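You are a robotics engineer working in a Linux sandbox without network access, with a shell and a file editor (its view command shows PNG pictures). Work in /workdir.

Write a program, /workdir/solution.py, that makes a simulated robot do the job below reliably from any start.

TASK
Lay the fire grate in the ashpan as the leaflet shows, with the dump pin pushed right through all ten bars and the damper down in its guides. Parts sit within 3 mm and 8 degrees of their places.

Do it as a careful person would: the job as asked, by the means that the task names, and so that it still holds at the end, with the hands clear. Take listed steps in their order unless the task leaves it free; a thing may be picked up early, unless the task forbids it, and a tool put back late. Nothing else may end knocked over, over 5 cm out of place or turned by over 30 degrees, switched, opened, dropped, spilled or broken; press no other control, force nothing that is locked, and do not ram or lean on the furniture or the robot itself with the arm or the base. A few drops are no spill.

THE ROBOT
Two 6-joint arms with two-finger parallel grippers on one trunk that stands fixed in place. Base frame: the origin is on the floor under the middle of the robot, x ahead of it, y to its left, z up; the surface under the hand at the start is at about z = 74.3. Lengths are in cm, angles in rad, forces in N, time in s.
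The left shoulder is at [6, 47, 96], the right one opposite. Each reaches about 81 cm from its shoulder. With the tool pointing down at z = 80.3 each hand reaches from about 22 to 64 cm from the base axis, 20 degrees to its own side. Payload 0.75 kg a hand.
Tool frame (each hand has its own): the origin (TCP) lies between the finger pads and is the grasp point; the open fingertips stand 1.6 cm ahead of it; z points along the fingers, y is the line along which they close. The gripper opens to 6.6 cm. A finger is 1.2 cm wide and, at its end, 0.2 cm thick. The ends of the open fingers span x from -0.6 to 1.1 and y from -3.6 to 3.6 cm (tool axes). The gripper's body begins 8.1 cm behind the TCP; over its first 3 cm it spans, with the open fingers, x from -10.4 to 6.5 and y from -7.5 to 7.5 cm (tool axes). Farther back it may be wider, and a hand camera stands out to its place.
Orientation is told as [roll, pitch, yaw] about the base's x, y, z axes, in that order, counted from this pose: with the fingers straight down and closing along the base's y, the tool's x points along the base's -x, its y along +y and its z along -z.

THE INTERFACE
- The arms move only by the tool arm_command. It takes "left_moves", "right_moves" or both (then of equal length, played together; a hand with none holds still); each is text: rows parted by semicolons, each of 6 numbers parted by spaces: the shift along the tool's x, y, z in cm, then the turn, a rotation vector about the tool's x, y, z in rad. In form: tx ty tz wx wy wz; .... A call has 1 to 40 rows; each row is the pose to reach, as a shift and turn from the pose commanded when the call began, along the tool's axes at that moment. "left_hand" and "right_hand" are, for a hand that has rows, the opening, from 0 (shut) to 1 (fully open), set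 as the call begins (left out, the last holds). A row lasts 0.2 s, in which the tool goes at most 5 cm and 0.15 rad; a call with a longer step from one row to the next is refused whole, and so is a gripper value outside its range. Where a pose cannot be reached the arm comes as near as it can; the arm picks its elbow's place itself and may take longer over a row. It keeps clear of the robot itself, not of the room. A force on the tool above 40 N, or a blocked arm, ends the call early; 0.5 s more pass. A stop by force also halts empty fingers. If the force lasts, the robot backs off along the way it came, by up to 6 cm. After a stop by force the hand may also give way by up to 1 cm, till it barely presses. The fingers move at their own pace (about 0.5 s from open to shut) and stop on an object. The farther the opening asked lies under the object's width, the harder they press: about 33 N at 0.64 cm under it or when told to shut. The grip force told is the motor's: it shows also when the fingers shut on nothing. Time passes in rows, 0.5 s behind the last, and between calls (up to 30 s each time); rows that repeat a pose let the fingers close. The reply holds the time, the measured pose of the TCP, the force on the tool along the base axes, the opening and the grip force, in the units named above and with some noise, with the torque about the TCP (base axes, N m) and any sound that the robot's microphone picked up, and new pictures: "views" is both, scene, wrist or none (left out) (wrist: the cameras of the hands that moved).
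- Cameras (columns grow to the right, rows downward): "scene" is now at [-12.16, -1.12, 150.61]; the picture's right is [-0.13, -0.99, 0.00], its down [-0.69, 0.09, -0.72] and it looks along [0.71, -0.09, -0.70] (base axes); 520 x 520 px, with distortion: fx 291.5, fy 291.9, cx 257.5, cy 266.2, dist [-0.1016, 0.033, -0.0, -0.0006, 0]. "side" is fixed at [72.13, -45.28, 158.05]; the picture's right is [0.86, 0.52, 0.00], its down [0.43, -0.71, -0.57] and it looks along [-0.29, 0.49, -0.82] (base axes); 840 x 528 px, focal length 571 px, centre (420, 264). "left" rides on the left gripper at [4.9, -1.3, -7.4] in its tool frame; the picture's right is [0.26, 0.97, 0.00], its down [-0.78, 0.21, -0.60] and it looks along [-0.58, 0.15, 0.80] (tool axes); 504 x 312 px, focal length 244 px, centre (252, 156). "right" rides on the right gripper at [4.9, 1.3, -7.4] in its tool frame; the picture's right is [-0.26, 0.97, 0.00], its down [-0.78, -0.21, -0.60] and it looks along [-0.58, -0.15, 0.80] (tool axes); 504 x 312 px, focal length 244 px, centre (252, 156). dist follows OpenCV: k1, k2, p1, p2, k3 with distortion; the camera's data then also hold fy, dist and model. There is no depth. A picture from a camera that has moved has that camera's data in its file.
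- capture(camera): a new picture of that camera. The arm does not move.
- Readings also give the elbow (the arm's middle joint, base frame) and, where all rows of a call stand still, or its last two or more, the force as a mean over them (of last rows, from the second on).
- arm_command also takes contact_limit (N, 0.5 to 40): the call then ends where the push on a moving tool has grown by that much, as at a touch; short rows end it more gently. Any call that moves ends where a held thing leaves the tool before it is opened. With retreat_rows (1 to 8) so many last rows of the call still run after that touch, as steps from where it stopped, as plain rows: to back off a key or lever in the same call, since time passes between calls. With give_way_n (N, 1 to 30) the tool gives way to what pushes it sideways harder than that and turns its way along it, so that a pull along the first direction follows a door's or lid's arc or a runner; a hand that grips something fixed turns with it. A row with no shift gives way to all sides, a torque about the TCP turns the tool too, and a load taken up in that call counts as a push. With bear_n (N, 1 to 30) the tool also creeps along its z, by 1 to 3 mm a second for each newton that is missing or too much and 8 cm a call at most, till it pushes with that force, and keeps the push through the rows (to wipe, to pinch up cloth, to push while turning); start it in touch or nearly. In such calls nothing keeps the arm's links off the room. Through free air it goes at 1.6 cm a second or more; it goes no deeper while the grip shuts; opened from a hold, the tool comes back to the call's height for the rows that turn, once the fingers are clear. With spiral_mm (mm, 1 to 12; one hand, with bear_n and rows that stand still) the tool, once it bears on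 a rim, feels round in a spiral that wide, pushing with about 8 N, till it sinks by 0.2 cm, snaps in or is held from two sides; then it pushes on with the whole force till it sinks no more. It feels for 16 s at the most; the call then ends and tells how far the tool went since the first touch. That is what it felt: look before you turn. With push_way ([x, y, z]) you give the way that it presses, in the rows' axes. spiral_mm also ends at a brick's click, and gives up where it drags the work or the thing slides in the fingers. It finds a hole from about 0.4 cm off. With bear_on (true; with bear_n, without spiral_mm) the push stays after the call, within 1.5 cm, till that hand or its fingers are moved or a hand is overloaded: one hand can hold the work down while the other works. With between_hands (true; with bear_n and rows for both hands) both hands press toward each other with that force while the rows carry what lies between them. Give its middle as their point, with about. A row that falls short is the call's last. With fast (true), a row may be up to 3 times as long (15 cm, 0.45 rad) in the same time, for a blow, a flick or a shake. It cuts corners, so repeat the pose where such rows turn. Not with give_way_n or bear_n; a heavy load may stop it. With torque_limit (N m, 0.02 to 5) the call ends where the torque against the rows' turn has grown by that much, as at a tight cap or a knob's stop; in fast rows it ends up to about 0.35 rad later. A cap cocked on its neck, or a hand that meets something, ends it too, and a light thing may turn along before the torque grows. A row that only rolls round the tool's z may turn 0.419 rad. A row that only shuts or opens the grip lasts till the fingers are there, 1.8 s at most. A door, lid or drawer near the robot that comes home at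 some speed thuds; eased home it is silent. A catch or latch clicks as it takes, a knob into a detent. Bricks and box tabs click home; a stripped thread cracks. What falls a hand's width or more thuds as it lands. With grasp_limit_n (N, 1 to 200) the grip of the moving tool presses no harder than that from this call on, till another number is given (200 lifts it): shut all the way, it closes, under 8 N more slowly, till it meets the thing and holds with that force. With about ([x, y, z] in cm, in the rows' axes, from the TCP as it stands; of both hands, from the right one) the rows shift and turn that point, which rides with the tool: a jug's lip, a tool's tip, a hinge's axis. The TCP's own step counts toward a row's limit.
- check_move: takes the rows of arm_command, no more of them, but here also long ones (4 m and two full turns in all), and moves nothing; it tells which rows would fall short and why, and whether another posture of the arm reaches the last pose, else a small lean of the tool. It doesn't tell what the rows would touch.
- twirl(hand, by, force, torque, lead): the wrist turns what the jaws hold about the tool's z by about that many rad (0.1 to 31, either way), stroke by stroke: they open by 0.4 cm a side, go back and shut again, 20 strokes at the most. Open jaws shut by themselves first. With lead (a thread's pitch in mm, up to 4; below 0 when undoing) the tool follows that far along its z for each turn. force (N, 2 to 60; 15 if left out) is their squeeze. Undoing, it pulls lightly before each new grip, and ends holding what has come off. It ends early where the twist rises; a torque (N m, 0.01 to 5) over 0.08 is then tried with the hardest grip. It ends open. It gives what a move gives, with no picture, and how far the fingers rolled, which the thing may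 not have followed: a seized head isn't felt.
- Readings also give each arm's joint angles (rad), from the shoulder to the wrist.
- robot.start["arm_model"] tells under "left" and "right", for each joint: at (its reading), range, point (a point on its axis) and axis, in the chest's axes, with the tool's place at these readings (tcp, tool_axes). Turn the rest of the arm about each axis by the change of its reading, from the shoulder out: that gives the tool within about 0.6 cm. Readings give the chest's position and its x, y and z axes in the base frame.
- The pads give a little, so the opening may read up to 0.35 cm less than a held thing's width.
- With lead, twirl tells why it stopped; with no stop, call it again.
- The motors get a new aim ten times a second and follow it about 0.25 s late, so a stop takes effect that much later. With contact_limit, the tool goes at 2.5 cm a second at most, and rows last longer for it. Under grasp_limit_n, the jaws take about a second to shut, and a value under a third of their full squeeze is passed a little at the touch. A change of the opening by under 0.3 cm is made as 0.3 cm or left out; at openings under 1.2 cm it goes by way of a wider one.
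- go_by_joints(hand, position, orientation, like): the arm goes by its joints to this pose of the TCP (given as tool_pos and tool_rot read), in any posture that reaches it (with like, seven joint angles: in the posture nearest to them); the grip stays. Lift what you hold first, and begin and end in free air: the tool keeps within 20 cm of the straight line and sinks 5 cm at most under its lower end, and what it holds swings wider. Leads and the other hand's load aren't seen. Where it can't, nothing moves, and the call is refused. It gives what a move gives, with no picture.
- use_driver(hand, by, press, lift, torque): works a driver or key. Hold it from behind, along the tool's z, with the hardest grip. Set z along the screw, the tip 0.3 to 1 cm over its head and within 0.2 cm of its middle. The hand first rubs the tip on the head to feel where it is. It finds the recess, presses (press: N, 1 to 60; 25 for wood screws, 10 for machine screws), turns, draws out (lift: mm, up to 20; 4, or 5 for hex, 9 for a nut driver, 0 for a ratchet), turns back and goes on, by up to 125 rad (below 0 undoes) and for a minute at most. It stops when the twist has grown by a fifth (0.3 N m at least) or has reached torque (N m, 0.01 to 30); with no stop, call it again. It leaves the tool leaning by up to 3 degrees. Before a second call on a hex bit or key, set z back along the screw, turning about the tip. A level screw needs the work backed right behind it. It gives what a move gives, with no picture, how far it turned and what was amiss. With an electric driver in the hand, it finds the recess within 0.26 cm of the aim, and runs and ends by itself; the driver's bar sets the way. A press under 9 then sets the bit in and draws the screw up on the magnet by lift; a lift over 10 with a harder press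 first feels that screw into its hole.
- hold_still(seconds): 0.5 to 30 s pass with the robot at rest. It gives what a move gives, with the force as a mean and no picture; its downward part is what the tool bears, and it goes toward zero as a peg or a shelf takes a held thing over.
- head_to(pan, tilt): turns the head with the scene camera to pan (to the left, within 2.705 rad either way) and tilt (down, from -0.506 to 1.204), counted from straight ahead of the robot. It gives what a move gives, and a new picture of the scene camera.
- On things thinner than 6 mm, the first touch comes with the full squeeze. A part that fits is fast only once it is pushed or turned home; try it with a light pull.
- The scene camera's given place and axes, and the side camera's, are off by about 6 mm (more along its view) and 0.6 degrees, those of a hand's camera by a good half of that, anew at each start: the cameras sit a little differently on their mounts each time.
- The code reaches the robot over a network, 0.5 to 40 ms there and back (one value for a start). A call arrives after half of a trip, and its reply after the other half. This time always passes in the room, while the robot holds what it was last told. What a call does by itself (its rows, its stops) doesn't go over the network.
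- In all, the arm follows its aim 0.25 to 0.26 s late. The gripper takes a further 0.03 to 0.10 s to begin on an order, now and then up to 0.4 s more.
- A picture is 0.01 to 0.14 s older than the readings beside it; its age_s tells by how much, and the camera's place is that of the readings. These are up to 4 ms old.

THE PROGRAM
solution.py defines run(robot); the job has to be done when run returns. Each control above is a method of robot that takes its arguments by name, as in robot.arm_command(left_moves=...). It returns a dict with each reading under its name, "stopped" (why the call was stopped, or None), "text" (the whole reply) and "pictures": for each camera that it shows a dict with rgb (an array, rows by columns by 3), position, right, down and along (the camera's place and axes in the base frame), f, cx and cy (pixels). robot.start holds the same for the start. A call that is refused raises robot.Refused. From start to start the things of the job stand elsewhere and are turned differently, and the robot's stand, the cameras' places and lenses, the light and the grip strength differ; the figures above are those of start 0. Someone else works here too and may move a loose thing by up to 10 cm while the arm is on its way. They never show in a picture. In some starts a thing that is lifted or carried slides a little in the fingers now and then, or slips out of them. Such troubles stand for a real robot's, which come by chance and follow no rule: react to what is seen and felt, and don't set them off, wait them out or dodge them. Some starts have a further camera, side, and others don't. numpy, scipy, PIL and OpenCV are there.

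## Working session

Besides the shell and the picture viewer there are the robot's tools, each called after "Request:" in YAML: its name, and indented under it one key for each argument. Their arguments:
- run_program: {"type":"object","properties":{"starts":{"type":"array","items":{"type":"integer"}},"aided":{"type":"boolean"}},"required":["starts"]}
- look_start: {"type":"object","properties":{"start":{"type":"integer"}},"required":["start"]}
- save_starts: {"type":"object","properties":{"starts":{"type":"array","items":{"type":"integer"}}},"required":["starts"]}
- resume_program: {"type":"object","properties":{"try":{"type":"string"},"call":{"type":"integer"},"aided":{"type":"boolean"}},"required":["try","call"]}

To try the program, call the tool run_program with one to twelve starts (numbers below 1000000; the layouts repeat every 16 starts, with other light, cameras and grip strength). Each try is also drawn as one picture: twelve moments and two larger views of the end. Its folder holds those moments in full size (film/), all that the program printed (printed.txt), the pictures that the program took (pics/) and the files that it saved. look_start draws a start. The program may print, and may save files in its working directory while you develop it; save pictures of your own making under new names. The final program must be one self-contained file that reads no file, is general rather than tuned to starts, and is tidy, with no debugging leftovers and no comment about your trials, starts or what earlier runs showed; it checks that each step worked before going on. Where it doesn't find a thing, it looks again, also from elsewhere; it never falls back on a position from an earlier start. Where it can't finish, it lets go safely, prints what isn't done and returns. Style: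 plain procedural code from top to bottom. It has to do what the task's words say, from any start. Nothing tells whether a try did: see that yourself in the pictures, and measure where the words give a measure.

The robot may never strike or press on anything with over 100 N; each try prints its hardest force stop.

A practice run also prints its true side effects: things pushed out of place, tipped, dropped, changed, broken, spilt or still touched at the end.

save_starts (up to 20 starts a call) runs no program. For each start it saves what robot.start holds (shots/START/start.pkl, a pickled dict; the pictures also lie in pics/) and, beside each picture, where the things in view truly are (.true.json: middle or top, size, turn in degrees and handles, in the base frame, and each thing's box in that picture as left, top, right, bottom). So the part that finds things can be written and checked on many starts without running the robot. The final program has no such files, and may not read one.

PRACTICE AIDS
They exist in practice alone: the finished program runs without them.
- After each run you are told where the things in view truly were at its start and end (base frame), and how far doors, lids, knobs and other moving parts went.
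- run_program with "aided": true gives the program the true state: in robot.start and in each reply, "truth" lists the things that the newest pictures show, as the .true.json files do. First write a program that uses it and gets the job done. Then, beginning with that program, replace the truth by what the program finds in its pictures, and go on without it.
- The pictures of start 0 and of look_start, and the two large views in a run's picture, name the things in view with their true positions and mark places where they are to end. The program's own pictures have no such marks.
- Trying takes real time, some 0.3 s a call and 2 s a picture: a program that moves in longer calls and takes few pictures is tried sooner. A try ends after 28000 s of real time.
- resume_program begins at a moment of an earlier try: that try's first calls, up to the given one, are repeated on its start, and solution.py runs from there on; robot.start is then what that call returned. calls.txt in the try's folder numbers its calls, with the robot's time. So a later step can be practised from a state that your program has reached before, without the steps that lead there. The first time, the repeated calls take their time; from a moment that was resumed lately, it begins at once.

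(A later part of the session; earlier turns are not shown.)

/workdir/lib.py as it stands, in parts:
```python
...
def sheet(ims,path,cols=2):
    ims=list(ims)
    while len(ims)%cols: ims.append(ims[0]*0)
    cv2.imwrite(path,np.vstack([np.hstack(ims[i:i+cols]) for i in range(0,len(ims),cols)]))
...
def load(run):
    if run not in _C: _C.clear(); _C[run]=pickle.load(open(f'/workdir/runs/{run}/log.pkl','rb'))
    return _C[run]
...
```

```bash
cd /workdir && cat src/g_grips.py src/h_skills.py src/z_run.py
```

```text
# ---------------------------------------------------------------- grips and plans


def grips_across(closing, heading, points, leans, width, spare, cost):
    """Grips that close along one axis of a part, the fingertips at one of the points.

    The fingers come along heading, turned about the closing axis by one of the leans (degrees).
    Each point is its place and what that adds to the cost; spare is the opening beyond the width.
    """
    grips = []
    for (point, extra), lean, way in product(points, np.radians(leans), BOTH):
        along = turn(closing * lean) @ heading
        axes = np.c_[np.cross(closing * way, along), closing * way, along]
        grips.append(Record(tool=pose(point, axes) @ pose(-TIP), width=width, opening=width + spare,
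                            cost=cost + extra + 0.6 * lean ** 2))
    return grips


def spots(axis, offsets, rest):
    return [(axis * offset + rest, 0.12 * offset ** 2) for offset in offsets]


LEANS = (-52, -45, -38, -30, -20, -10, 0, 10, 20, 30, 38, 45, 52)


def bar_grips():
    grips = grips_across(Y, -Z, spots(X, (-3, -2, -1, 0, 1, 2, 3), 0.25 * Z), LEANS, 0.8, 1.5, 0)
    grips += grips_across(Y, Z, spots(X, (-3, 0, 3), -0.1 * Z), LEANS[::2], 0.75, 1.5, 2)
    for side in BOTH:
        grips += grips_across(Z, side * Y, spots(X, (-4, -2.5, 0, 2.5, 4), 0.15 * side * Y),
                              LEANS[::2], 2.4, 0.8, 2)
    return grips


def bearer_grips():
    teeth = np.array([-2, -1, 0, 1, 2]) * NOTCH_PITCH
    grips = grips_across(Y, -Z, spots(Y, teeth, 0.9 * Z), LEANS, 2 * NOTCH_PITCH + 0.7, 0.65, 0)
    grips += grips_across(X, -Z, spots(Y, teeth, -0.1 * Z), LEANS, 0.6, 1.6, 1)
    grips += grips_across(X, Z, spots(Y, teeth[::2], -0.6 * Z), LEANS[::2], 0.6, 1.6, 2)
    for side in BOTH:
        grips += grips_across(Z, side * X, spots(Y, teeth[::2], 0.15 * side * X), LEANS[::2],
                              3.8, 1.0, 2)
    return grips


def pin_grips():
    grips = []
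    for roll in np.arange(24) * np.pi / 12:
        closing, heading = turn(Y * roll) @ X, turn(Y * roll) @ -Z
        grips += grips_across(closing, heading, [(0.45 * heading - 10 * Y, 0)],
                              (10, 20, 30, 40), 1.6, 1.4, 0)
        grips += grips_across(closing, heading, [(0.25 * heading - 3.5 * Y, 0)],
                              (-40, -20, 0, 20), 0.48, 1.5, 2)
    return grips


def damper_grips():
    grips = grips_across(X, -Z, spots(Y, (-3, -1.8, 1.8, 3), 1.3 * Z), LEANS, 0.3, 1.7, 0.5)
    grips += grips_across(X, Z, spots(Y, (-2, 2), -1.0 * Z), LEANS[::2], 0.3, 1.7, 2)
    for roll in np.arange(24) * np.pi / 12:
        closing, heading = turn(X * roll) @ Y, turn(X * roll) @ -Z
        grips += grips_across(closing, heading, [(0.6 * Z - 1.35 * X + 0.4 * heading, 0)],
                              (0, -15, -30, -45), 1.52, 1.4, 0)
    for side in BOTH:
        grips += grips_across(Z, side * X, spots(Y, (-4, -2, 0, 2, 4), 0.5 * side * X), LEANS[::2],
                              4.4, 1.2, 2)
    return grips


def possible(kind, grips):
    """The grips in which the open hand is clear of the part itself."""
    return [grip for grip in grips if gap(
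        finger_bodies(grip.tool, grip.opening) + [(HANDS[side], grip.tool) for side in BOTH],
        [(SHAPES[kind], np.eye(4))], 0.1) >= 0.1]


GRIPS = {kind: possible(kind, grips) for kind, grips in dict(
    bar=bar_grips(), bearer=bearer_grips(), pin=pin_grips(), damper=damper_grips()).items()}

# The seats in the pan's frame, and where each kind of part hovers before it goes in.
SEATS = dict(bearer=[pose((x, 0, 4.07)) for x in (4, -4)],
             bar=[pose((0, side * (k + 0.5) * NOTCH_PITCH, 5.77)) for side in BOTH for k in range(5)],
             pin=[pose((0, 0.2, 5.78))], damper=[pose((-6.97, 0, 2.7))])
HOVER = dict(bearer=5.0 * Z, bar=3.0 * Z, pin=-21.5 * Y, damper=4.6 * Z - 0.8 * X)
STANDOFF = 3.0  # how far back from a grip the fingers wait and look
RELEASE_SPARE = 0.55


def backed(tool, distance):
    return tool @ pose(-Z * distance)


def releases(kind):
    """The poses, in a seat's frame, in which a part may be let go, each with its cost."""
    if kind == "pin":
        return [(turned(Y * roll), 0) for roll in np.arange(24) * np.pi / 12]
    if kind == "damper":
        return [(pose(Z * 0.1), 0), (pose(Z * 2.4), 0.5)]
    heights = (0.15,) if kind == "bearer" else (0.25, 0.55)
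    rolls = (0,) if kind == "bearer" else (0, -0.13, 0.13)
    return [(pose(Z * height, turn(X * roll) @ turn(Z * yaw)), height + 15 * abs(roll))
            for height, roll, yaw in product(heights, rolls, (0, np.pi))]


def crowding(arm, tools, opening, around):
    """A cost for the lack of room round the hand at these poses: inf where it would touch."""
    fingers = gap([body for tool in tools for body in finger_bodies(tool, opening)], around, 0.35)
    if fingers < 0.04:
        return np.inf
    hand = gap([(HANDS[arm.side], tool) for tool in tools], around, 1.5)
    return np.inf if hand < 0.4 else 5 * (0.35 - fingers) + 1.5 * (1.5 - hand)


def reach_cost(arm, tools):
    """The strain at the worst of the poses; inf if the wrist would have to flip between them."""
    joints = np.array([joints_for(arm, tool) for tool in tools])
    if np.abs(np.diff(joints, axis=0)).max() > 1.5:
        return np.inf
    return max(strain(arm, tool) for tool in tools)


def pick_options(job, arm, thing):
    """The cost of reaching the part where it lies, for each grip."""
    costs = []
    for grip in GRIPS[thing.kind]:
        tool = place_of(job, thing) @ grip.tool
        costs.append(np.inf if tool[2, 2] > -0.45 else
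                     reach_cost(arm, [tool, backed(tool, STANDOFF), raised(tool, 4)])
                     + 0.15 * abs(joints_for(arm, tool)[5]))
    return np.array(costs)


def pick_crowding(job, arm, thing, grip):
    tool = place_of(job, thing) @ grip.tool
    return crowding(arm, [backed(tool, back) for back in (0, 1, STANDOFF)], grip.opening,
                    obstacles(job, thing))


def way_in(job, kind, seat, release, grip_tool):
    """The tool's poses from the hover to where it lets go."""
    frame = place_of(job, job.pan) @ seat
    hover = pose(HOVER[kind], release[:3, :3])
    return [frame @ nudged(hover, between(hover, release) * share) @ grip_tool for share in (0, 0.5, 1)]


def put_options(job, arm, kind, seat, grip_tool):
    """The releases that the arm can reach with this grip, each with its cost."""
    options = []
    for release, cost in releases(kind):
        if (release @ grip_tool)[2, 2] < -0.5:
            tools = way_in(job, kind, seat, release, grip_tool)
            cost += reach_cost(arm, tools + [backed(tools[-1], STANDOFF)])
            if cost < np.inf:
                options.append((cost + 0.3 * (1 + tools[-1][2, 2]), release))
    return options


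def put_crowding(job, arm, thing, seat, release, grip):
    tools = way_in(job, thing.kind, seat, release, grip.tool)
    return crowding(arm, tools + [backed(tools[-1], 1)], grip.width + RELEASE_SPARE,
                    obstacles(job, thing))


def cheapest(choices, extra_cost):
    """The choice whose cost and extra cost are least together. The extra is slow to reckon."""
    best = None
    for choice in sorted(choices, key=lambda c: c.cost):
        if choice.cost >= (best.cost if best else np.inf):
            break
        choice.cost += extra_cost(choice)
        if choice.cost < (best.cost if best else np.inf):
            best = choice
    return best


def plan_direct(job, thing, seat):
    """The best way for one hand to take the part to its seat, or None."""
    choices = []
    for arm in job.arms:
        for grip, reach in zip(GRIPS[thing.kind], pick_options(job, arm, thing)):
            if reach < np.inf:
                choices += [Record(arm=arm, grip=grip, release=release, cost=grip.cost + reach + cost)
                            for cost, release in put_options(job, arm, thing.kind, seat, grip.tool)]
    known = {}

    def extra_cost(c):
        key = c.arm.name, id(c.grip)
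        if key not in known:
            known[key] = pick_crowding(job, c.arm, thing, c.grip)
        if known[key] == np.inf:
            return np.inf
        return known[key] + put_crowding(job, c.arm, thing, seat, c.release, c.grip)

    return cheapest(choices, extra_cost)


# ---------------------------------------------------------------- handling

UNKNOWN_ROOM = [(shape_of([box((-20, 20), (-32, 32), (-2, 6.5), "unknown")], 2.0), np.eye(4))]
ON_THE_BOARD = spread((0.3, 0.3, 0.05), (0.01, 0.01, 0.03))
SLIPPED = spread((0.6, 0.03, 0.6), (0.08, 0.25, 0.03))


def survey(job, arm):
    """Look at the hand's half of the board from several sides, and learn the arm's errors."""
    side = arm.side
    views = [look_at(job, arm, target, wish, distance, UNKNOWN_ROOM, 3.0) for target, wish, distance in (
        ((-5, -14 * side, 1), (0.6, 0, -0.8), 30), ((-11, -10 * side, 1), (-0.1, 0.6 * side, -0.8), 24),
        ((0, -4 * side, 3), (0.2, 0.7 * side, -0.7), 24), ((7, -16 * side, 1), (0.7, 0, -0.7), 25),
        ((-3, -20 * side, 1), (0.4, 0.4 * side, -0.8), 23))]
    views = [view for view in views if view]
    if len(views) < 2 or not any(calibrate_mount(job, arm, views) > 0.85 for _ in range(3)):
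        return []
    now, doubt = arm.joints, job.covariance.copy()
    for _ in range(2):
        job.covariance = doubt.copy()
        for view in views:
            arm.joints = view.joints
            fade_rest(job, arm, np.ones(6))
            absorb(job, view)
    arm.joints = now
    return [view for view in views if view.taken]


def spot(job, eyes, thing, doubt):
    """Look for a part near where it should be, once more with this much more doubt if need be."""
    views = [snap(job, arm) for arm in eyes]
    for extra in (0 * doubt, doubt):
        loosen(job, thing, extra)
        counts = []
        for view in views:
            absorb(job, view)
            counts.append((thing.shown, thing.shown * thing.share))
        thing.shown, met = np.sum(counts, 0)
        thing.share = met / max(thing.shown, 1)
        if not missed(thing):
            break
    return sighted(thing)


def grasp(job, arm, thing, grip):
    """Close the hand on the part. False, with the hand backed off, if it isn't there."""
    def goal(back):
        return backed(place_of(job, thing) @ grip.tool, back)

    if not travel(job, arm, goal(STANDOFF), grip.opening):
        return False
    for back in (1.4, 0):
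        spot(job, [arm], thing, ON_THE_BOARD)
        if missed(thing):
            glide(job, arm, backed(tool_pose(arm), 2))
            return False
        glide(job, arm, goal(back))
        settle(job, arm, goal(back) @ pose(TIP), pose(TIP),
               (0.12 + 0.1 * back, 0.12, 0.12 + 0.2 * back, 0.03, 0.05, 0.02))
    set_opening(job, arm, 0)
    ideal = inverse(grip.tool) @ pose(apply(grip.tool, TIP))
    found = inverse(tool_pose(arm)) @ place_of(job, thing) @ pose(apply(grip.tool, TIP))
    arm.grip = grip
    if not gripping(arm):
        set_opening(job, arm, grip.opening)
        glide(job, arm, backed(tool_pose(arm), STANDOFF))
        return False
    held = nudged(ideal, between(ideal, found) * (1, 0, 1, 0, 1, 0)) @ pose(-apply(grip.tool, TIP))
    set_place(job, thing, tool_pose(arm) @ held, arm, spread((0.12, 0.03, 0.12), (0.02, 0.04, 0.01)))
    return True


def gripping(arm):
    return max(arm.grip.width - 0.45, 0.08) < arm.opening < arm.grip.width + 0.3


def holding(job, eyes, thing):
    """Whether the part is still in its hand. Its place there is measured anew."""
    if gripping(thing.on):
        spot(job, eyes, thing, SLIPPED)
    return gripping(thing.on) and not missed(thing)


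def lift(job, arm, thing):
    glide(job, arm, raised(tool_pose(arm), 4), 0.6)
    loosen(job, thing, CARRIED)
    return holding(job, [arm], thing)


def steer(job, thing, goal, tolerance=None, point=(0, 0, 0)):
    """Bring the held part to the goal, and a point of it within the tolerances, if any."""
    arm, held = thing.on, in_hand(thing)
    if glide(job, arm, goal @ inverse(held)) and tolerance is not None:
        settle(job, arm, goal @ pose(point), held @ pose(point), tolerance)


def post_watcher(job, arm, target, wish, tools):
    """Bring the free hand's camera to watch the other at work. Gives the cameras to use."""
    watcher = other(job, arm)
    around = obstacles(job) + [body for tool in [*tools, tool_pose(arm)]
                               for body in laden_bodies(job, arm, joints_for(arm, tool))]
    for distance in (27, 32, 38):
        post = vantage(job, watcher, np.array(target, float), wish, distance, around, 3.5)
        if post is not None:
            there = np.abs(miss(watcher, post)).max() < 0.5 and watcher.opening > 6
            if there or travel(job, watcher, post, FULL_OPENING):
                return [watcher, arm]
    park(job, watcher)
    return [arm]


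def let_go(job, thing, place, on):
    """Open the hand a little and back it off. The part is then expected at this place."""
    arm = thing.on
    set_opening(job, arm, max(arm.opening + 0.2 + RELEASE_SPARE, 1.3))
    set_place(job, thing, place, on, spread(0.12, 0.02))
    glide(job, arm, backed(tool_pose(arm), STANDOFF), 0.6)


# Where a part stops on its way down, from its seat, and how well it is aimed there.
STATIONS = dict(
    bearer=[(5.0 * Z, None), (3.3 * Z, (0.07, 0.15, 0.2, 0.02, 0.04, 0.01))],
    bar=[(3.2 * Z, None), (1.9 * Z, (0.15, 0.1, 0.2, 0.04, 0.025, 0.02))],
    damper=[(4.8 * Z - X, None), (4.5 * Z - 0.35 * X, (0.15, 0.1, 0.2, 0.015, 0.03, 0.008))])


def lower_in(job, thing, seat, release):
    """Set a held bearer, bar or damper down into its seat. False if it is still to be done."""
    def goal(shift):
        return place_of(job, job.pan) @ seat @ pose(shift, release[:3, :3])

    def height():
        return between(goal(release[:3, 3]), place_of(job, thing))[2]

    arm, stations = thing.on, STATIONS[thing.kind]
    tools = [goal(shift) @ inverse(in_hand(thing)) for shift in (stations[0][0] + 3 * Z, 0 * Z)]
    front = thing.kind == "damper"
    if not travel(job, arm, goal(stations[0][0]) @ inverse(in_hand(thing))):
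        return False
    eyes = post_watcher(job, arm, apply(place_of(job, job.pan), (-7, 0, 5) if front else (0, 0, 6)),
                        (0.35 if front else 0.1, -0.8 * arm.side, -0.6), tools)
    for _ in range(3):
        for _ in range(3):
            if not holding(job, eyes, thing):
                return False
            shift, tolerance = stations[1]
            lack = between(place_of(job, thing), goal(shift))
            if np.all(np.abs(lack) < 1.5 * np.array(tolerance)):
                break
            steer(job, thing, goal(shift), tolerance)
        if front:
            steer(job, thing, goal(4.3 * Z + 0.15 * X) @ turned(-0.04 * Y))
            steer(job, thing, goal(2.9 * Z + 0.1 * X) @ turned(-0.03 * Y))
            holding(job, eyes, thing)
        steer(job, thing, goal(release[:3, 3]))
        for limit in (1.5, 1.0, 0.6):
            if 0.15 < height() < limit:
                steer(job, thing, goal(release[:3, 3]))
        if not holding(job, eyes, thing):
            return False
        if height() < 0.5:
            let_go(job, thing, place_of(job, job.pan) @ seat @ turned(Z * turn_of(release[:3, :3])[2]), job.pan)
            return spot(job, eyes, thing, spread(0.5, 0.1))
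        glide(job, arm, raised(tool_pose(arm), stations[0][0][2] - height() - release[2, 3]))
        loosen(job, thing, CARRIED)
    return False


def push_pin(job, thing, seat, release):
    """Push the held pin through the pan's walls and the bars. False if it is still to be done."""
    def goal(short):
        return place_of(job, job.pan) @ seat @ pose(-Y * short, release[:3, :3])

    arm, point, knob = thing.on, 10.9 * Y, -10 * Y
    tools = [goal(short) @ inverse(in_hand(thing)) for short in (22, 10, 0)]
    if not travel(job, arm, goal(22) @ inverse(in_hand(thing))):
        return False
    eyes = post_watcher(job, arm, apply(place_of(job, job.pan), (0, -13, 6)), (0.3, -0.6, -0.7), tools)
    for short in (21.3, 20.6, 20.6):
        if not holding(job, eyes, thing):
            return False
        steer(job, thing, goal(short), (0.08, 0.2, 0.08, 0.012, 1, 0.012), point)
    holding(job, eyes, thing)
    held = in_hand(thing)
    for short in [*np.arange(19, 0.5, -1.66), 0]:
        glide(job, arm, goal(short) @ inverse(held), 0.4)
        holding(job, eyes, thing)
        print(short, between(goal(short) @ pose(knob), place_of(job, thing) @ pose(knob)))
    let_go(job, thing, goal(0), job.pan)
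    return spot(job, eyes, thing, spread(0.5, 0.02))


def do_part(job, thing, seat):
    plan = plan_direct(job, thing, seat)
    if abs(other(job, plan.arm).opening) < 6:
        park(job, other(job, plan.arm))
    was = place_of(job, thing)
    ok = grasp(job, plan.arm, thing, plan.grip) and lift(job, plan.arm, thing)
    if not ok and not gripping(plan.arm):
        set_place(job, thing, was, None, ON_THE_BOARD)
        ok = grasp(job, plan.arm, thing, plan.grip) and lift(job, plan.arm, thing)
    mark(job, thing.name, "lifted")
    ok = ok and (push_pin if thing.kind == "pin" else lower_in)(job, thing, seat, plan.release)
    print(thing.name, ok, round(plan.cost, 1), between(seat, in_hand(thing)))
    mark(job, thing.name, ok)
    return thing.on is job.pan


def run(robot):
    job = new_job(robot)
    place_kit(job, find_board(robot.head_to(pan=0, tilt=0.9)["pictures"]["scene"]))
    for arm in job.arms:
        reset_command(job, arm)
    for arm in job.arms:
        follow(job, arm, joint_path(arm, [arm.joints, parked(arm)]), FULL_OPENING)
    for arm in job.arms:
        print(arm.name, len(survey(job, arm)))
        park(job, arm)
    mark(job, "surveyed")
    for kind in ("bearer", "bar", "pin", "damper"):
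        things = [t for t in job.things if t.kind == kind]
        if kind == "bearer" and job.board[1, 3] > 0:
            things.reverse()
        for thing, seat in zip(things, SEATS[kind]):
            if not do_part(job, thing, seat):
                return
    for arm in job.arms:
        park(job, arm)
```

```bash
cd /workdir && cat devtail.py resume.py lib.py sv.py t2.py t3.py; ls tmp runs; cat tmp/r1.py
```

```text
# ---- development wrapper
import pickle, time, traceback, inspect, base64, zlib
np.set_printoptions(precision=3, suppress=True, linewidth=220)
RESUME = None
_D = Record(log=[], trace=[], snaps={}, job=None, truth=[], kit=None, n=-1, views=[], moves=[], t0=time.process_time(), last=None)
def _freeze(job):
    def ref(o): return None if o is None else o.name
    skip = ('errors', 'shape', 'on', 'holds')
    return dict(errors=job.errors.copy(), covariance=job.covariance.astype(np.float32),
                rest={k: v for k, v in vars(job).items() if k in ('board', 'clutter')},
                arms=[pickle.loads(pickle.dumps({k: v for k, v in vars(a).items() if k not in skip})) for a in job.arms],
                things=[dict(pickle.loads(pickle.dumps({k: v for k, v in vars(t).items() if k not in skip})), on=ref(t.on)) for t in job.things])
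def _thaw(state, robot=None):
    job = Record(robot=robot, dice=np.random.default_rng(0), errors=state['errors'].copy(), covariance=state['covariance'].astype(float) + 1e-10 * np.eye(len(state['errors'])), **state['rest'])
    job.arms = [Record(**a) for a in pickle.loads(pickle.dumps(state['arms']))]; job.things = [Record(**t) for t in pickle.loads(pickle.dumps(state['things']))]
    named = {o.name: o for o in job.arms + job.things}
    for o in job.arms + job.things: o.errors = job.errors[o.slot]
    for t in job.things: t.shape, t.on = SHAPES[t.kind], named.get(t.on)
    job.pan = job.things[0]
    return job
def _stack():
    f = inspect.currentframe(); out = []
    while f:
        n = f.f_code.co_name
        if f.f_globals is globals() and n[0] not in '_<' and n not in ('run', 'send', 'snap', 'look', 'follow', 'call'): out.append(n)
        f = f.f_back
    return '/'.join(out[::-1][-3:])
def _say(*a): _D.trace.append(' '.join(map(str, (_D.n,) + a)))
def _tru(t, p):
    if _D.kit is None or not _D.truth: return ''
    name = {'bar': 'fire bar', 'bearer': 'notched bearer', 'pin': 'dump pin', 'damper': 'damper', 'pan': 'ashpan'}[t.kind]
    c = apply(p, t.shape.middle if t.kind in ('pan', 'damper') else np.zeros(3))
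    C = [np.array(x['centre']) - _D.kit - c for x in _D.truth if x['name'] == name]
    return 'truth-est %s' % min(C, key=np.linalg.norm).round(2) if C else ''
def _wrap(robot):
    def method(name):
        def call(**kw):
            _D.n += 1
            try:
                r = getattr(robot, name)(**kw)
            except robot.Refused as e:
                _D.log.append(dict(name=name, kw=kw, refused=str(e))); _say('REFUSED', name, str(e)); raise
            small = dict(r); small['pictures'] = {c: dict(p, rgb=cv2.imencode('.png', p['rgb'])[1]) for c, p in r.get('pictures', {}).items()}
            _D.log.append(dict(name=name, kw=kw, r=small)); _D.last = r
            if r.get('truth'): _D.truth = r['truth']
            if r.get('stopped') or r.get('sound'): _say('EVENT', name, r.get('stopped'), r.get('sound'))
            return r
        return call
    B = [x for x in robot.start.get('truth', []) if x['name'] == 'grate kit board']
    if B: _D.kit = np.r_[B[0]['centre'][:2], 75.5]
    return Record(start=robot.start, Refused=robot.Refused, **{n: method(n) for n in ('arm_command', 'capture', 'head_to', 'go_by_joints', 'hold_still', 'check_move')})
def _patch():
    G = globals(); _nj, _fo, _so, _sn, _ab = new_job, follow, set_opening, snap, absorb
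    def _new_job(robot): _D.job = _nj(robot); return _D.job
    def _follow(job, arm, path, *a, **k):
        j0, c0 = arm.joints, arm.command
        ok = _fo(job, arm, path, *a, **k); r = _D.last
        if not len(path): return ok
        _D.moves.append(dict(arm=arm.name, j0=j0, c0=c0, j1=arm.joints, c1=arm.command, path=np.array(path), ok=ok, load=getattr(load_of(job, arm), 'kind', None), where=_stack()))
        _say(arm.name[0], _stack(), len(path), 'tip', apply(tool_pose(arm), TIP).round(2), 'miss', miss(arm, tool_pose(arm, path[-1]))[:3].round(2), ((path[-1] - arm.joints) * 1e3).round().astype(int), 'o', arm.opening, 't', r['t'], '' if ok else ('STOP', [v for k, v in r.items() if 'reach' in k]))
        return ok
    def _set_opening(job, arm, o, *a, **k):
        ok = _so(job, arm, o, *a, **k)
        _say(arm.name[0], _stack(), 'open', round(o, 2), '->', arm.opening, 'force', _D.last[arm.name + '_finger_force'])
        return ok
    def _snap(job, arm, *a):
        v = _sn(job, arm, *a); v.n = _D.n; return v
    def _absorb(job, view, *a, **k):
        state = _freeze(job); b = tool_pose(view.arm); P = [place_of(job, t) for t in job.things]; H = {t.name: in_hand(t) for t in job.things if t.on in job.arms}
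        res = _ab(job, view, *a, **k)
        _D.views.append(dict(n=view.n, at=_D.n, arm=view.arm.name, state=state, pixels=view.marks.pixels.astype(np.float32) if hasattr(view, 'marks') else None, met=getattr(view, 'met', None)))
        _say(view.arm.name[0], _stack(), 'LOOK', view.n, '#%d' % (len(_D.views) - 1), '' if view.taken else 'NOT TAKEN', miss(view.arm, b)[:3].round(2) * -1,
             ' '.join('%s%s:%d/%d' % ('!' if missed(t) else '', t.name.split()[1], t.share * 100, t.shown) for t in job.things if t.shown >= 20))
        for t, old in zip(job.things, P):
            p = place_of(job, t)
            if t.name in H: _say('      held', t.name, 'at', between(np.eye(4), p), 'change', between(H[t.name], in_hand(t)), _tru(t, p))
            elif not t.lost and np.linalg.norm(between(old, p) * (1, 1, 1, 6, 6, 6)) > 0.08 and t.shown >= 20: _say('      moved', t.name, 'to', between(np.eye(4), p), _tru(t, p))
        return res
    G.update(new_job=_new_job, follow=_follow, set_opening=_set_opening, snap=_snap, absorb=_absorb)
def mark(job, *text):
    _D.snaps[_D.n] = _freeze(job); _say('MARK', *text, 'cpu', round(time.process_time() - _D.t0))
_run = run
def run(robot):
    _patch()
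    try:
        if RESUME:
            _D.n, state, _D.kit = pickle.loads(zlib.decompress(base64.b64decode(RESUME))); _D.log = [None] * (_D.n + 1)
            kit = _D.kit; w = _wrap(robot); _D.kit = kit; _D.job = _thaw(state, w); _D.last = robot.start; resumed(_D.job)
        else:
            _run(_wrap(robot))
    except Exception:
        print(traceback.format_exc())
    if _D.job: mark(_D.job, 'end')
    open('trace.txt', 'w').write('\n'.join(_D.trace) + '\n')
    pickle.dump(dict(start=robot.start, log=_D.log, views=_D.views, snaps=_D.snaps, kit=_D.kit, moves=_D.moves), open('log.pkl', 'wb'))
# dev: resume.py RUN CALL file-with-def-resumed : builds solution.py that goes on from that mark
import sys,pickle,zlib,base64,os
os.system('./build.sh')
D=pickle.load(open(f'runs/{sys.argv[1]}/log.pkl','rb')); n=int(sys.argv[2])
blob=base64.b64encode(zlib.compress(pickle.dumps((n,D['snaps'][n],D['kit'])))).decode()
s=open('solution.py').read().replace('RESUME = None','RESUME = "%s"'%blob)+'\n'+open(sys.argv[3]).read()
open('solution.py','w').write(s)
# dev: load the sources as one namespace
import glob,pickle,sys,time
_src=''.join(open(f).read() for f in sorted(glob.glob('/workdir/src/*.py')))
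open('/workdir/tmp/all.py','w').write(_src)
exec(compile(_src,'/workdir/tmp/all.py','exec'))
np.set_printoptions(precision=3,suppress=True,linewidth=200)
BOARD={0:(46,0),1:(46,0),2:(46,-5),3:(51,-5),4:(56,5),5:(46,0),6:(46,-5),7:(46,5),8:(46,-5),9:(46,0),10:(46,-5),11:(51,-5),12:(46,5),13:(46,0),14:(46,0),15:(46,5)}
def overlay(view,scale=2):
    im=cv2.resize(view.rgb[...,::-1],None,fx=scale,fy=scale,interpolation=cv2.INTER_CUBIC)
    if hasattr(view,'marks'):
        for p,m in zip(view.marks.pixels,view.met):
            cv2.circle(im,tuple(int(round(v)) for v in ((p+0.5)*scale-0.5)*4),5,(0,255,0) if m else (0,0,255),-1,cv2.LINE_AA,2)
    return np.ascontiguousarray(im[::-1,::-1])
def sheet(ims,path,cols=2):
    ims=list(ims)
    while len(ims)%cols: ims.append(ims[0]*0)
    cv2.imwrite(path,np.vstack([np.hstack(ims[i:i+cols]) for i in range(0,len(ims),cols)]))
_t=open('/workdir/devtail.py').read(); exec(_t[_t.index('def _freeze'):_t.index('def _stack')])
_C={}
def load(run):
    if run not in _C: _C.clear(); _C[run]=pickle.load(open(f'/workdir/runs/{run}/log.pkl','rb'))
    return _C[run]
def picture(run,n):
    p=list(load(run)['log'][n]['r']['pictures'].values())[0]; return dict(p,rgb=cv2.imdecode(p['rgb'],1))
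def restore(run,i):
    V=load(run)['views'][i]; job=_thaw(V['state']); arm=[a for a in job.arms if a.name==V['arm']][0]
    view=view_of(picture(run,V['n'])); view.arm,view.joints,view.opening,view.taken=arm,arm.joints,arm.opening,False
    return job,view
def at_mark(run,n): return _thaw(load(run)['snaps'][n])
def scores(job): return ' '.join('%s%s:%d/%d'%('!' if missed(t) else '',t.name.split()[1],t.share*100,t.shown) for t in job.things if t.shown>=20)
# dev: sv.py RUN scale cols ids... : overlays of looks (#ids of the trace; cN = raw picture of call N)
import sys,pickle,cv2,numpy as np
D=pickle.load(open(f'runs/{sys.argv[1]}/log.pkl','rb')); scale=float(sys.argv[2]); cols=int(sys.argv[3]); ims=[]
for i in sys.argv[4:]:
    V=dict(n=int(i[1:]),pixels=None) if i[0]=='c' else D['views'][int(i)]
    p=list(D['log'][V['n']]['r']['pictures'].values())[0]
    im=cv2.resize(cv2.imdecode(p['rgb'],1)[...,::-1],None,fx=scale,fy=scale,interpolation=cv2.INTER_CUBIC)
    if V['pixels'] is not None:
        for q,m in zip(V['pixels'],V['met']): cv2.circle(im,tuple(int(round(v)) for v in ((q+0.5)*scale-0.5)*4),4,(0,255,0) if m else (0,0,255),-1,cv2.LINE_AA,2)
    im=np.ascontiguousarray(im[::-1,::-1]); cv2.putText(im,i,(5,16),0,0.5,(0,255,255),1); ims.append(im)
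while len(ims)%cols: ims.append(ims[0]*0)
cv2.imwrite('tmp/m.png',np.vstack([np.hstack(ims[i:i+cols]) for i in range(0,len(ims),cols)]))
from lib import *
def survey(s,ids=(4,5,7,8,12,14,15,17,18,22),show=None,verbose=True):
    L=pickle.load(open(f'runs/005_start{s}/log.pkl','rb'))
    job=new_job(Record(start=L[0]['r']))
    place_kit(job,find_board(L[3]['r']['pictures']['scene']))
    ims=[]; V=[]
    for arm in job.arms:
        views=[]
        for i in ids:
            if i>=len(L) or L[i].get('h')!=arm.name or not L[i]['r'].get('pictures'): continue
            v=view_of(L[i]['r']['pictures'][arm.name]); v.reply=L[i]['r']; v.opening=v.reply[arm.name+'_opening']; v.arm=arm; v.i=i; views.append(v)
        t=time.time(); m0=arm.mount; q=calibrate_mount(job,arm,views)
        if verbose: print(arm.name,'mount',between(m0,arm.mount),round(q,2),round(time.time()-t,2))
        for v in views:
            b=tool_pose(arm); take_readings(job,v.reply); fade_rest(job,arm,between(b,tool_pose(arm))); v.joints=arm.joints
            t=time.time(); b=tool_pose(arm); absorb(job,v)
            if verbose: print(v.i,v.taken,len(v.met),round(v.met.mean(),2),between(b,tool_pose(arm)),' '.join('%s%d'%('!' if missed(x) else '',x.share*100) if x.shown>=20 else '-' for x in job.things),round(time.time()-t,2))
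            ims.append(overlay(v,1.5)); V.append(v)
    if show: sheet(ims,show,2)
    if verbose:
        for a in job.arms: print(a.errors[:18])
    return job,V,L
if __name__=='__main__':
    for s in sys.argv[1:]:
        print('start',s); job,V,L=survey(int(s),show='tmp/m.png')
        print(np.array([t.errors for t in job.things]))
from lib import *
def fake(s):
    r=pickle.load(open(f'shots/{s}/start.pkl','rb')); job=new_job(Record(start=r)); place_kit(job,pose((*BOARD[s%16],75.5))); return job
def desc(job,thing,p):
    if p is None: return 'NONE'
    t=place_of(job,thing)@p.grip.tool
    return f"{p.arm.name} cost {p.cost:.2f} w {p.grip.width:.2f} tip {apply(p.grip.tool,TIP)} z {t[:3,2]} x {t[:3,0]} rel {p.release[2,3]:.2f} {turn_of(p.release[:3,:3])}"
if __name__=='__main__':
  for s in map(int,sys.argv[1:]):
    job=fake(s); print('start',s,BOARD[s%16])
    for kind in ('bearer','bar','pin','damper'):
        T=[t for t in job.things if t.kind==kind]
        if kind=='bearer' and BOARD[s%16][1]>0: T=T[::-1]
        for t,seat in zip(T,SEATS[kind]):
            t0=time.time(); p=plan_direct(job,t,seat); print(t.name,seat[:2,3],desc(job,t,p),round(time.time()-t0,1))
            set_place(job,t,seat,job.pan,spread(.05,.005))
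runs:
003_start13
004_start13
005_start0
005_start1
005_start11
005_start14
005_start2
005_start29
005_start3
005_start4
005_start6
005_start7
005_start8
005_start9
006_start13
007_start10
007_start13
007_start5
008_start13
009_start13
010_start13
011_start10
011_start13
012_start10
012_start13
013_start10
013_start13
014_start10
014_start13
015_start13
016_start13

tmp:
a.png
a.py
all.py
b.png
ba.pkl
c.png
edges.npy
err.pkl
m.png
m0.png
m1.png
m2.png
m3.png
moves.pkl
r1.py
replayed.py
src_a
views.pkl
views_rp.pkl
def resumed(job):
    for kind in ("pin", "damper"):
        thing = [t for t in job.things if t.kind == kind][0]
        if not do_part(job, thing, SEATS[kind][0]):
            return
    for arm in job.arms:
        park(job, arm)
```

View /workdir/start0/pics/000_side.png

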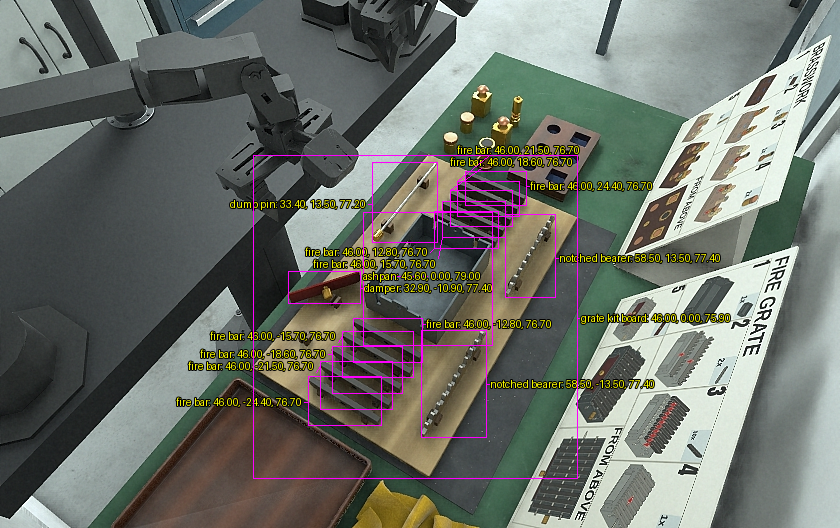

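```bash
cd /workdir && tail -60 runs/016_start13/trace.txt | cut -c1-260; ls shots/2 shots/2/pics; python -c "
import json
for s in (2,3,4,8,9,14):
    T=json.load(open(f'shots/{s}/pics/000_scene.true.json'))
    print(s)
    for t in (T if isinstance(T,list) else T.get('things',T)):
        if s==2 or t['name'] in ('damper',): print('  ',t)
"
```

```text
396 l push_pin/holding/spot LOOK 395 #21  [-0.  0.  0.] 0:94/84 1:78/28 3:94/59 4:98/63 5:96/65 6:98/61 7:72/58 8:86/68 9:98/55 10:97/36 14:93/43
396       held pin 13 at [ -0.    -10.497   5.811  -0.001   0.261  -0.001] change [ 0.031  0.006  0.035 -0.     0.006 -0.   ] truth-est [ 0.   -0.1  -0.01]
396 r push_pin/holding/spot LOOK 396 #22  [-0.   -0.02 -0.01] 0:92/28 3:60/30 4:100/31 5:100/31 6:100/31 7:100/31 13:65/44 14:93/30
396       held pin 13 at [ -0.003 -10.51    5.806   0.001   0.262  -0.001] change [-0.008 -0.002 -0.003 -0.001 -0.002  0.   ] truth-est [ 0.   -0.09 -0.01]
397 r do_part/push_pin/glide 5 tip [ -0.1  -19.01   5.31] miss [ 0.06 -0.02  0.  ] [ 1  2 -4 -7  3  5] o 1.48 t 620.9 
399 l push_pin/holding/spot LOOK 398 #23  [-0.  0.  0.] 0:93/83 1:82/28 3:93/59 4:98/65 5:93/66 6:98/60 7:74/58 8:86/68 9:98/54 10:94/36 13:91/23 14:93/43
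399       held pin 13 at [-0.038 -8.848  5.885  0.008  0.265 -0.002] change [ 0.007 -0.     0.005 -0.     0.002  0.   ] truth-est [-0.06 -0.05  0.02]
399 r push_pin/holding/spot LOOK 399 #24  [-0.    0.02 -0.01] 0:100/24 3:100/31 4:100/31 5:100/31 6:100/30 7:100/29 8:100/30 9:75/24 13:72/43 14:100/32
399       held pin 13 at [-0.04  -8.832  5.876  0.009  0.266 -0.002] change [-0.002  0.002 -0.002 -0.001 -0.001 -0.   ] truth-est [-0.06 -0.07  0.02]
400 r do_part/push_pin/glide 5 tip [ -0.11 -17.46   5.28] miss [0.06 0.09 0.04] [-1  2 -4  6  3 -6] o 1.48 t 623.7 
402 l push_pin/holding/spot LOOK 401 #25  [-0.  0.  0.] 0:93/81 1:80/30 3:98/59 4:98/64 5:95/65 6:98/61 7:74/58 8:88/67 9:98/54 10:91/35 14:85/41
402       held pin 13 at [-0.036 -7.302  5.773 -0.001  0.264 -0.004] change [ 0.007 -0.    -0.013  0.     0.     0.   ] truth-est [-0.06 -0.1  -0.07]
402 r push_pin/holding/spot LOOK 402 #26  [ 0.01  0.01 -0.01] 0:100/26 3:100/31 4:100/31 5:100/31 6:100/29 7:100/29 8:100/33 9:100/30 13:75/41 14:100/31
402       held pin 13 at [-0.03  -7.285  5.764  0.     0.264 -0.004] change [-0.006 -0.003  0.009 -0.    -0.     0.001] truth-est [-0.07 -0.12 -0.06]
403 r do_part/push_pin/glide 5 tip [  0.04 -15.7    5.32] miss [-0.07 -0.01  0.01] [ 2 -3  5 -3 -4  6] o 1.48 t 626.4 
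405 l push_pin/holding/spot LOOK 404 #27  [-0.  0.  0.] 0:96/82 1:80/30 3:98/57 4:98/61 5:95/65 6:98/61 7:75/58 8:92/66 9:96/54 10:97/35 14:82/41
405       held pin 13 at [ 0.05  -5.538  5.852  0.004  0.267  0.002] change [ 0.002 -0.     0.005 -0.     0.001 -0.   ] truth-est [-0.05 -0.06 -0.05]
405 r push_pin/holding/spot LOOK 405 #28  [-0.01 -0.01 -0.02] 0:100/32 3:100/31 4:100/31 5:100/29 6:100/29 7:100/29 8:96/32 9:100/32 13:89/39 14:86/29
405       held pin 13 at [ 0.035 -5.547  5.847  0.006  0.268  0.003] change [-0.006  0.004 -0.009 -0.    -0.002 -0.   ] truth-est [-0.03 -0.05 -0.05]
406 r do_part/push_pin/glide 5 tip [ -0.15 -14.14   5.33] miss [0.13 0.11 0.  ] [ 1  3 -6 -2 -1 -1] o 1.48 t 629.0 
408 l push_pin/holding/spot LOOK 407 #29  [0. 0. 0.] 0:95/81 1:82/28 3:94/55 4:98/61 5:95/66 6:100/60 7:74/58 8:92/66 9:100/53 10:100/34 14:92/41
408       held pin 13 at [-0.083 -3.989  5.855  0.004  0.271 -0.004] change [ 0.012  0.002 -0.003  0.     0.001 -0.   ] truth-est [-0.02 -0.11 -0.06]
408 r push_pin/holding/spot LOOK 408 #30  [-0.01  0.01  0.03] 0:98/54 3:100/31 4:100/29 5:100/29 6:100/26 7:100/26 8:100/32 9:100/31 10:96/33 13:87/32 14:59/32
408       held pin 13 at [-0.083 -3.974  5.867  0.003  0.271 -0.004] change [-0.    -0.006  0.026 -0.     0.001  0.001] truth-est [-0.02 -0.13 -0.07]
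409 r do_part/push_pin/glide 5 tip [  0.09 -12.29   5.33] miss [-0.11 -0.1  -0.01] [ 0 -5  9 -1 -5  6] o 1.48 t 631.6 
411 l push_pin/holding/spot LOOK 410 #31  [0. 0. 0.] 0:92/77 1:75/29 3:94/54 4:98/59 5:93/65 6:98/61 7:74/58 8:89/65 9:96/52 10:100/32 14:87/41
411       held pin 13 at [ 0.064 -2.124  5.821  0.     0.266  0.004] change [ 0.009  0.005  0.022 -0.     0.003 -0.   ] truth-est [ 0.04 -0.08 -0.02]
411 r push_pin/holding/spot LOOK 411 #32  [-0.01 -0.02  0.  ] 0:98/86 3:100/30 4:100/29 5:100/27 6:100/26 7:100/24 8:100/30 9:100/31 10:100/31 11:100/23 12:90/20 13:92/25
411       held pin 13 at [ 0.065 -2.155  5.815  0.001  0.267  0.004] change [ 0.015 -0.009 -0.002 -0.    -0.001  0.001] truth-est [ 0.03 -0.04 -0.02]
412 r do_part/push_pin/glide 4 tip [ -0.09 -10.68   5.28] miss [ 0.06 -0.04  0.05] [-1 -1  0  0  0 -1] o 1.48 t 634.4 
414 l push_pin/holding/spot LOOK 413 #33  [-0. -0. -0.] 0:93/80 1:78/32 3:96/56 4:98/60 5:93/65 6:98/62 7:74/58 8:89/65 9:98/53 10:100/32 14:90/41
414       held pin 13 at [-0.048 -0.53   5.751  0.001  0.268 -0.001] change [ 0.001 -0.     0.002  0.     0.    -0.   ] truth-est [-0.05 -0.07 -0.05]
414 r push_pin/holding/spot LOOK 414 #34  [0.   0.01 0.02] 0:88/105 3:100/28 4:100/27 5:100/26 6:100/25 7:100/22 8:100/30 9:100/31 10:100/32 11:100/32 12:70/31
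414       held pin 13 at [-0.043 -0.528  5.776  0.001  0.269 -0.001] change [ 0.005  0.    -0.002 -0.     0.     0.   ] truth-est [-0.06 -0.07 -0.08]
415 r do_part/push_pin/glide 2 tip [ -0.06 -10.     5.31] miss [0.02 0.03 0.01] [ -2   2  -3   6   4 -12] o 1.48 t 637.0 
417 l push_pin/holding/spot LOOK 416 #35  [-0. -0.  0.] 0:92/77 1:80/31 3:96/56 4:98/60 5:96/65 6:98/62 7:74/58 8:90/65 9:98/52 10:100/31 14:90/41
417       held pin 13 at [ 0.056  0.151  5.737 -0.002  0.266 -0.009] change [ 0.002  0.001  0.01  -0.     0.001 -0.   ] truth-est [-0.06 -0.05 -0.04]
417 r push_pin/holding/spot LOOK 417 #36  [-0.02 -0.   -0.01] 0:84/115 2:88/25 3:100/29 4:100/28 5:100/26 6:100/23 7:100/22 8:100/28 9:100/30 10:100/31 11:100/32 12:66/33
417       held pin 13 at [ 0.046  0.139  5.743 -0.001  0.266 -0.01 ] change [-0.001 -0.004 -0.023 -0.    -0.002  0.001] truth-est [-0.05 -0.04 -0.04]
418 r do_part/push_pin/let_go open 2.23 -> 2.28 force 0.0
419 r push_pin/let_go/glide 5 tip [  0.07 -10.85   8.12] miss [-0.12 -0.14  0.02] [ 1 -6  9 -4 -3  4] o 2.28 t 642.3 
421 l do_part/push_pin/spot LOOK 420 #37  [-0.  0. -0.] 0:93/80 1:76/30 3:94/55 4:98/59 5:98/65 6:98/62 7:74/58 8:92/64 9:100/52 10:100/32 14:92/40
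421 r do_part/push_pin/spot LOOK 421 #38  [ 0.   -0.02  0.04] 0:88/164 1:90/20 2:83/31 3:100/33 4:100/30 5:100/30 6:100/27 7:90/33 8:100/34 9:100/35 10:97/35 11:100/36 12:96/32 13:100/21
421 MARK pin 13 True cpu 19
423 r grasp/travel/go_to 21 tip [-13.85 -14.83   5.31] miss [-0.05 -0.1  -0.15] [-1  4 -1  5  4 -5] o 2.88 t 649.8 
424 r do_part/grasp/spot LOOK 424 #39  [-0.01  0.03  0.03] 0:97/48 14:71/81
425 r do_part/grasp/glide 4 tip [-13.43 -14.8    3.72] miss [ 0.01 -0.18 -0.06] [-3 -1  3  3 -1 -4] o 2.88 t 651.9 
426 r do_part/grasp/settle 1 tip [-13.37 -14.87   3.69] miss [ 0.02 -0.08 -0.01] [-2 -1  1  2  0 -1] o 2.88 t 653.1 
427 r do_part/grasp/spot LOOK 427 #40  [-0.01  0.02  0.01] 0:94/39 14:69/81
428 r do_part/grasp/glide 3 tip [-12.96 -15.06   2.3 ] miss [-0.03  0.07  0.02] [  4  -1   3 -12  -3  16] o 2.88 t 655.0 
429 r resumed/do_part/grasp open 0 -> 1.32 force 29.6
430 r do_part/lift/glide 7 tip [-13.04 -15.16   5.85] miss [0.09 0.16 0.44] [ -1  -9  -3   6   1 -18] o 1.32 t 658.8 
431 r lift/holding/spot LOOK 431 #41  [ 0.02 -0.01 -0.  ] 0:80/56 14:82/89
431       held damper 14 at [-11.625 -15.182   5.749  -0.005  -0.091  -0.007] change [-0.079  0.005  0.017 -0.    -0.047 -0.002] truth-est [-0.04 -0.03  0.05]
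431 MARK damper 14 lifted cpu 20
433 l lower_in/travel/go_to 21 tip [-19.51  39.83  25.04] miss [ 0.16 -0.03 -0.11] [ 0 10 -4  0 -1 -5] o 6.56 t 666.0 
434 EVENT arm_command stopped in row 4 (right hand): the held thing left the tool; the commanded pose is now the measured one None
434 r lower_in/travel/go_to 12 tip [-11.6  -12.41  10.76] miss [ 2.22 12.42 -3.03] [  51  443 -693  157  288 -118] o 0.0 t 667.8 ('STOP', [])
434 MARK damper 14 False cpu 21
434 MARK end cpu 21
shots/2:
pics
start.pkl

shots/2/pics:
000_left.json
000_left.png
000_left.true.json
000_right.json
000_right.png
000_right.true.json
000_scene.json
000_scene.png
000_scene.true.json
000_side.json
000_side.png
000_side.true.json
2
   {'name': 'notched bearer', 'centre': [58.5, 8.5, 77.4], 'size': [19.0, 0.6, 3.8], 'yaw': -90.0, 'tilt': 0, 'foot_top_z': [75.5, 79.3], 'box': [227, 168, 276, 178]}
   {'name': 'notched bearer', 'centre': [58.5, -18.5, 77.4], 'size': [19.0, 0.6, 3.8], 'yaw': -90.0, 'tilt': 0, 'foot_top_z': [75.5, 79.3], 'box': [295, 172, 331, 182]}
   {'name': 'fire bar', 'centre': [46.0, 7.8, 76.7], 'size': [0.9, 12.4, 2.4], 'yaw': -90.0, 'tilt': 0, 'foot_top_z': [75.5, 77.9], 'box': [248, 185, 253, 213]}
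   {'name': 'fire bar', 'centre': [46.0, 10.7, 76.7], 'size': [0.9, 12.4, 2.4], 'yaw': -90.0, 'tilt': 0, 'foot_top_z': [75.5, 77.9], 'box': [240, 184, 246, 213]}
   {'name': 'fire bar', 'centre': [46.0, 13.6, 76.7], 'size': [0.9, 12.4, 2.4], 'yaw': -90.0, 'tilt': 0, 'foot_top_z': [75.5, 77.9], 'box': [232, 184, 238, 212]}
   {'name': 'fire bar', 'centre': [46.0, 16.5, 76.7], 'size': [0.9, 12.4, 2.4], 'yaw': -90.0, 'tilt': 0, 'foot_top_z': [75.5, 77.9], 'box': [224, 183, 231, 212]}
   {'name': 'fire bar', 'centre': [46.0, 19.4, 76.7], 'size': [0.9, 12.4, 2.4], 'yaw': -90.0, 'tilt': 0, 'foot_top_z': [75.5, 77.9], 'box': [216, 183, 224, 211]}
   {'name': 'fire bar', 'centre': [46.0, -17.8, 76.7], 'size': [0.9, 12.4, 2.4], 'yaw': -90.0, 'tilt': 0, 'foot_top_z': [75.5, 77.9], 'box': [317, 188, 322, 217]}
   {'name': 'fire bar', 'centre': [46.0, -20.7, 76.7], 'size': [0.9, 12.4, 2.4], 'yaw': -90.0, 'tilt': 0, 'foot_top_z': [75.5, 77.9], 'box': [324, 189, 330, 218]}
   {'name': 'fire bar', 'centre': [46.0, -23.6, 76.7], 'size': [0.9, 12.4, 2.4], 'yaw': -90.0, 'tilt': 0, 'foot_top_z': [75.5, 77.9], 'box': [332, 190, 338, 218]}
   {'name': 'fire bar', 'centre': [46.0, -26.5, 76.7], 'size': [0.9, 12.4, 2.4], 'yaw': -90.0, 'tilt': 0, 'foot_top_z': [75.5, 77.9], 'box': [339, 190, 346, 219]}
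   {'name': 'fire bar', 'centre': [46.0, -29.4, 76.7], 'size': [0.9, 12.4, 2.4], 'yaw': -90.0, 'tilt': 0, 'foot_top_z': [75.5, 77.9], 'box': [347, 191, 354, 220]}
   {'name': 'damper', 'centre': [27.9, -19.4, 75.7], 'size': [12.0, 2.4, 4.4], 'yaw': -40.0, 'tilt': 111, 'foot_top_z': [69.9, 81.5], 'box': [311, 231, 342, 263]}
   {'name': 'dump pin', 'centre': [33.4, 8.5, 77.2], 'size': [1.6, 1.6, 21.8], 'yaw': 0.0, 'tilt': 90, 'foot_top_z': [76.3, 78.1], 'box': [215, 223, 277, 230]}
   {'name': 'ashpan', 'centre': [45.6, -5.0, 79.0], 'size': [18.0, 14.2, 7.0], 'yaw': -90.0, 'tilt': 0, 'foot_top_z': [75.5, 82.5], 'box': [259, 176, 313, 220]}
   {'name': 'grate kit board', 'centre': [46.0, -5.0, 75.9], 'size': [54.0, 32.0, 3.2], 'yaw': -90.0, 'tilt': 0, 'foot_top_z': [74.3, 77.5], 'box': [207, 169, 360, 246]}
3
   {'name': 'damper', 'centre': [38.0, -15.4, 77.4], 'size': [12.0, 2.4, 4.4], 'yaw': 59.0, 'tilt': 13, 'foot_top_z': [75.0, 79.8], 'box': [259, 332, 294, 353]}
4
   {'name': 'damper', 'centre': [37.5, -2.6, 75.1], 'size': [12.0, 2.4, 4.4], 'yaw': -110.0, 'tilt': 73, 'foot_top_z': [72.3, 78.0], 'box': [259, 289, 292, 309]}
8
   {'name': 'damper', 'centre': [33.4, -20.0, 77.7], 'size': [12.0, 2.4, 4.4], 'yaw': -90.0, 'tilt': 2, 'foot_top_z': [75.4, 79.9], 'box': [283, 301, 322, 314]}
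9
   {'name': 'damper', 'centre': [29.1, -11.4, 75.4], 'size': [12.0, 2.4, 4.4], 'yaw': -125.0, 'tilt': 69, 'foot_top_z': [73.5, 77.3], 'box': [278, 272, 320, 299]}
14
   {'name': 'damper', 'centre': [33.4, -15.0, 77.7], 'size': [12.0, 2.4, 4.4], 'yaw': -90.0, 'tilt': 2, 'foot_top_z': [75.4, 79.9], 'box': [292, 288, 329, 297]}
```

```bash
cd /workdir && cat > tb.py <<'E'
from lib import *
ims=[]
for s in map(int,sys.argv[1:]):
    L=pickle.load(open(f'runs/005_start{s}/log.pkl','rb'))
    for i in (4,5,7):
        p=L[i]['r']['pictures']; p=p.get('right') or p.get('left')
        im=np.ascontiguousarray(p['rgb'][::-1,::-1,::-1]); cv2.putText(im,f'{s}:{i}',(5,16),0,0.5,(0,255,255),1); ims.append(im)
sheet(ims,'tmp/m.png',3)
E
python tb.py 2 4 9 11
```

```text
(no output)
```

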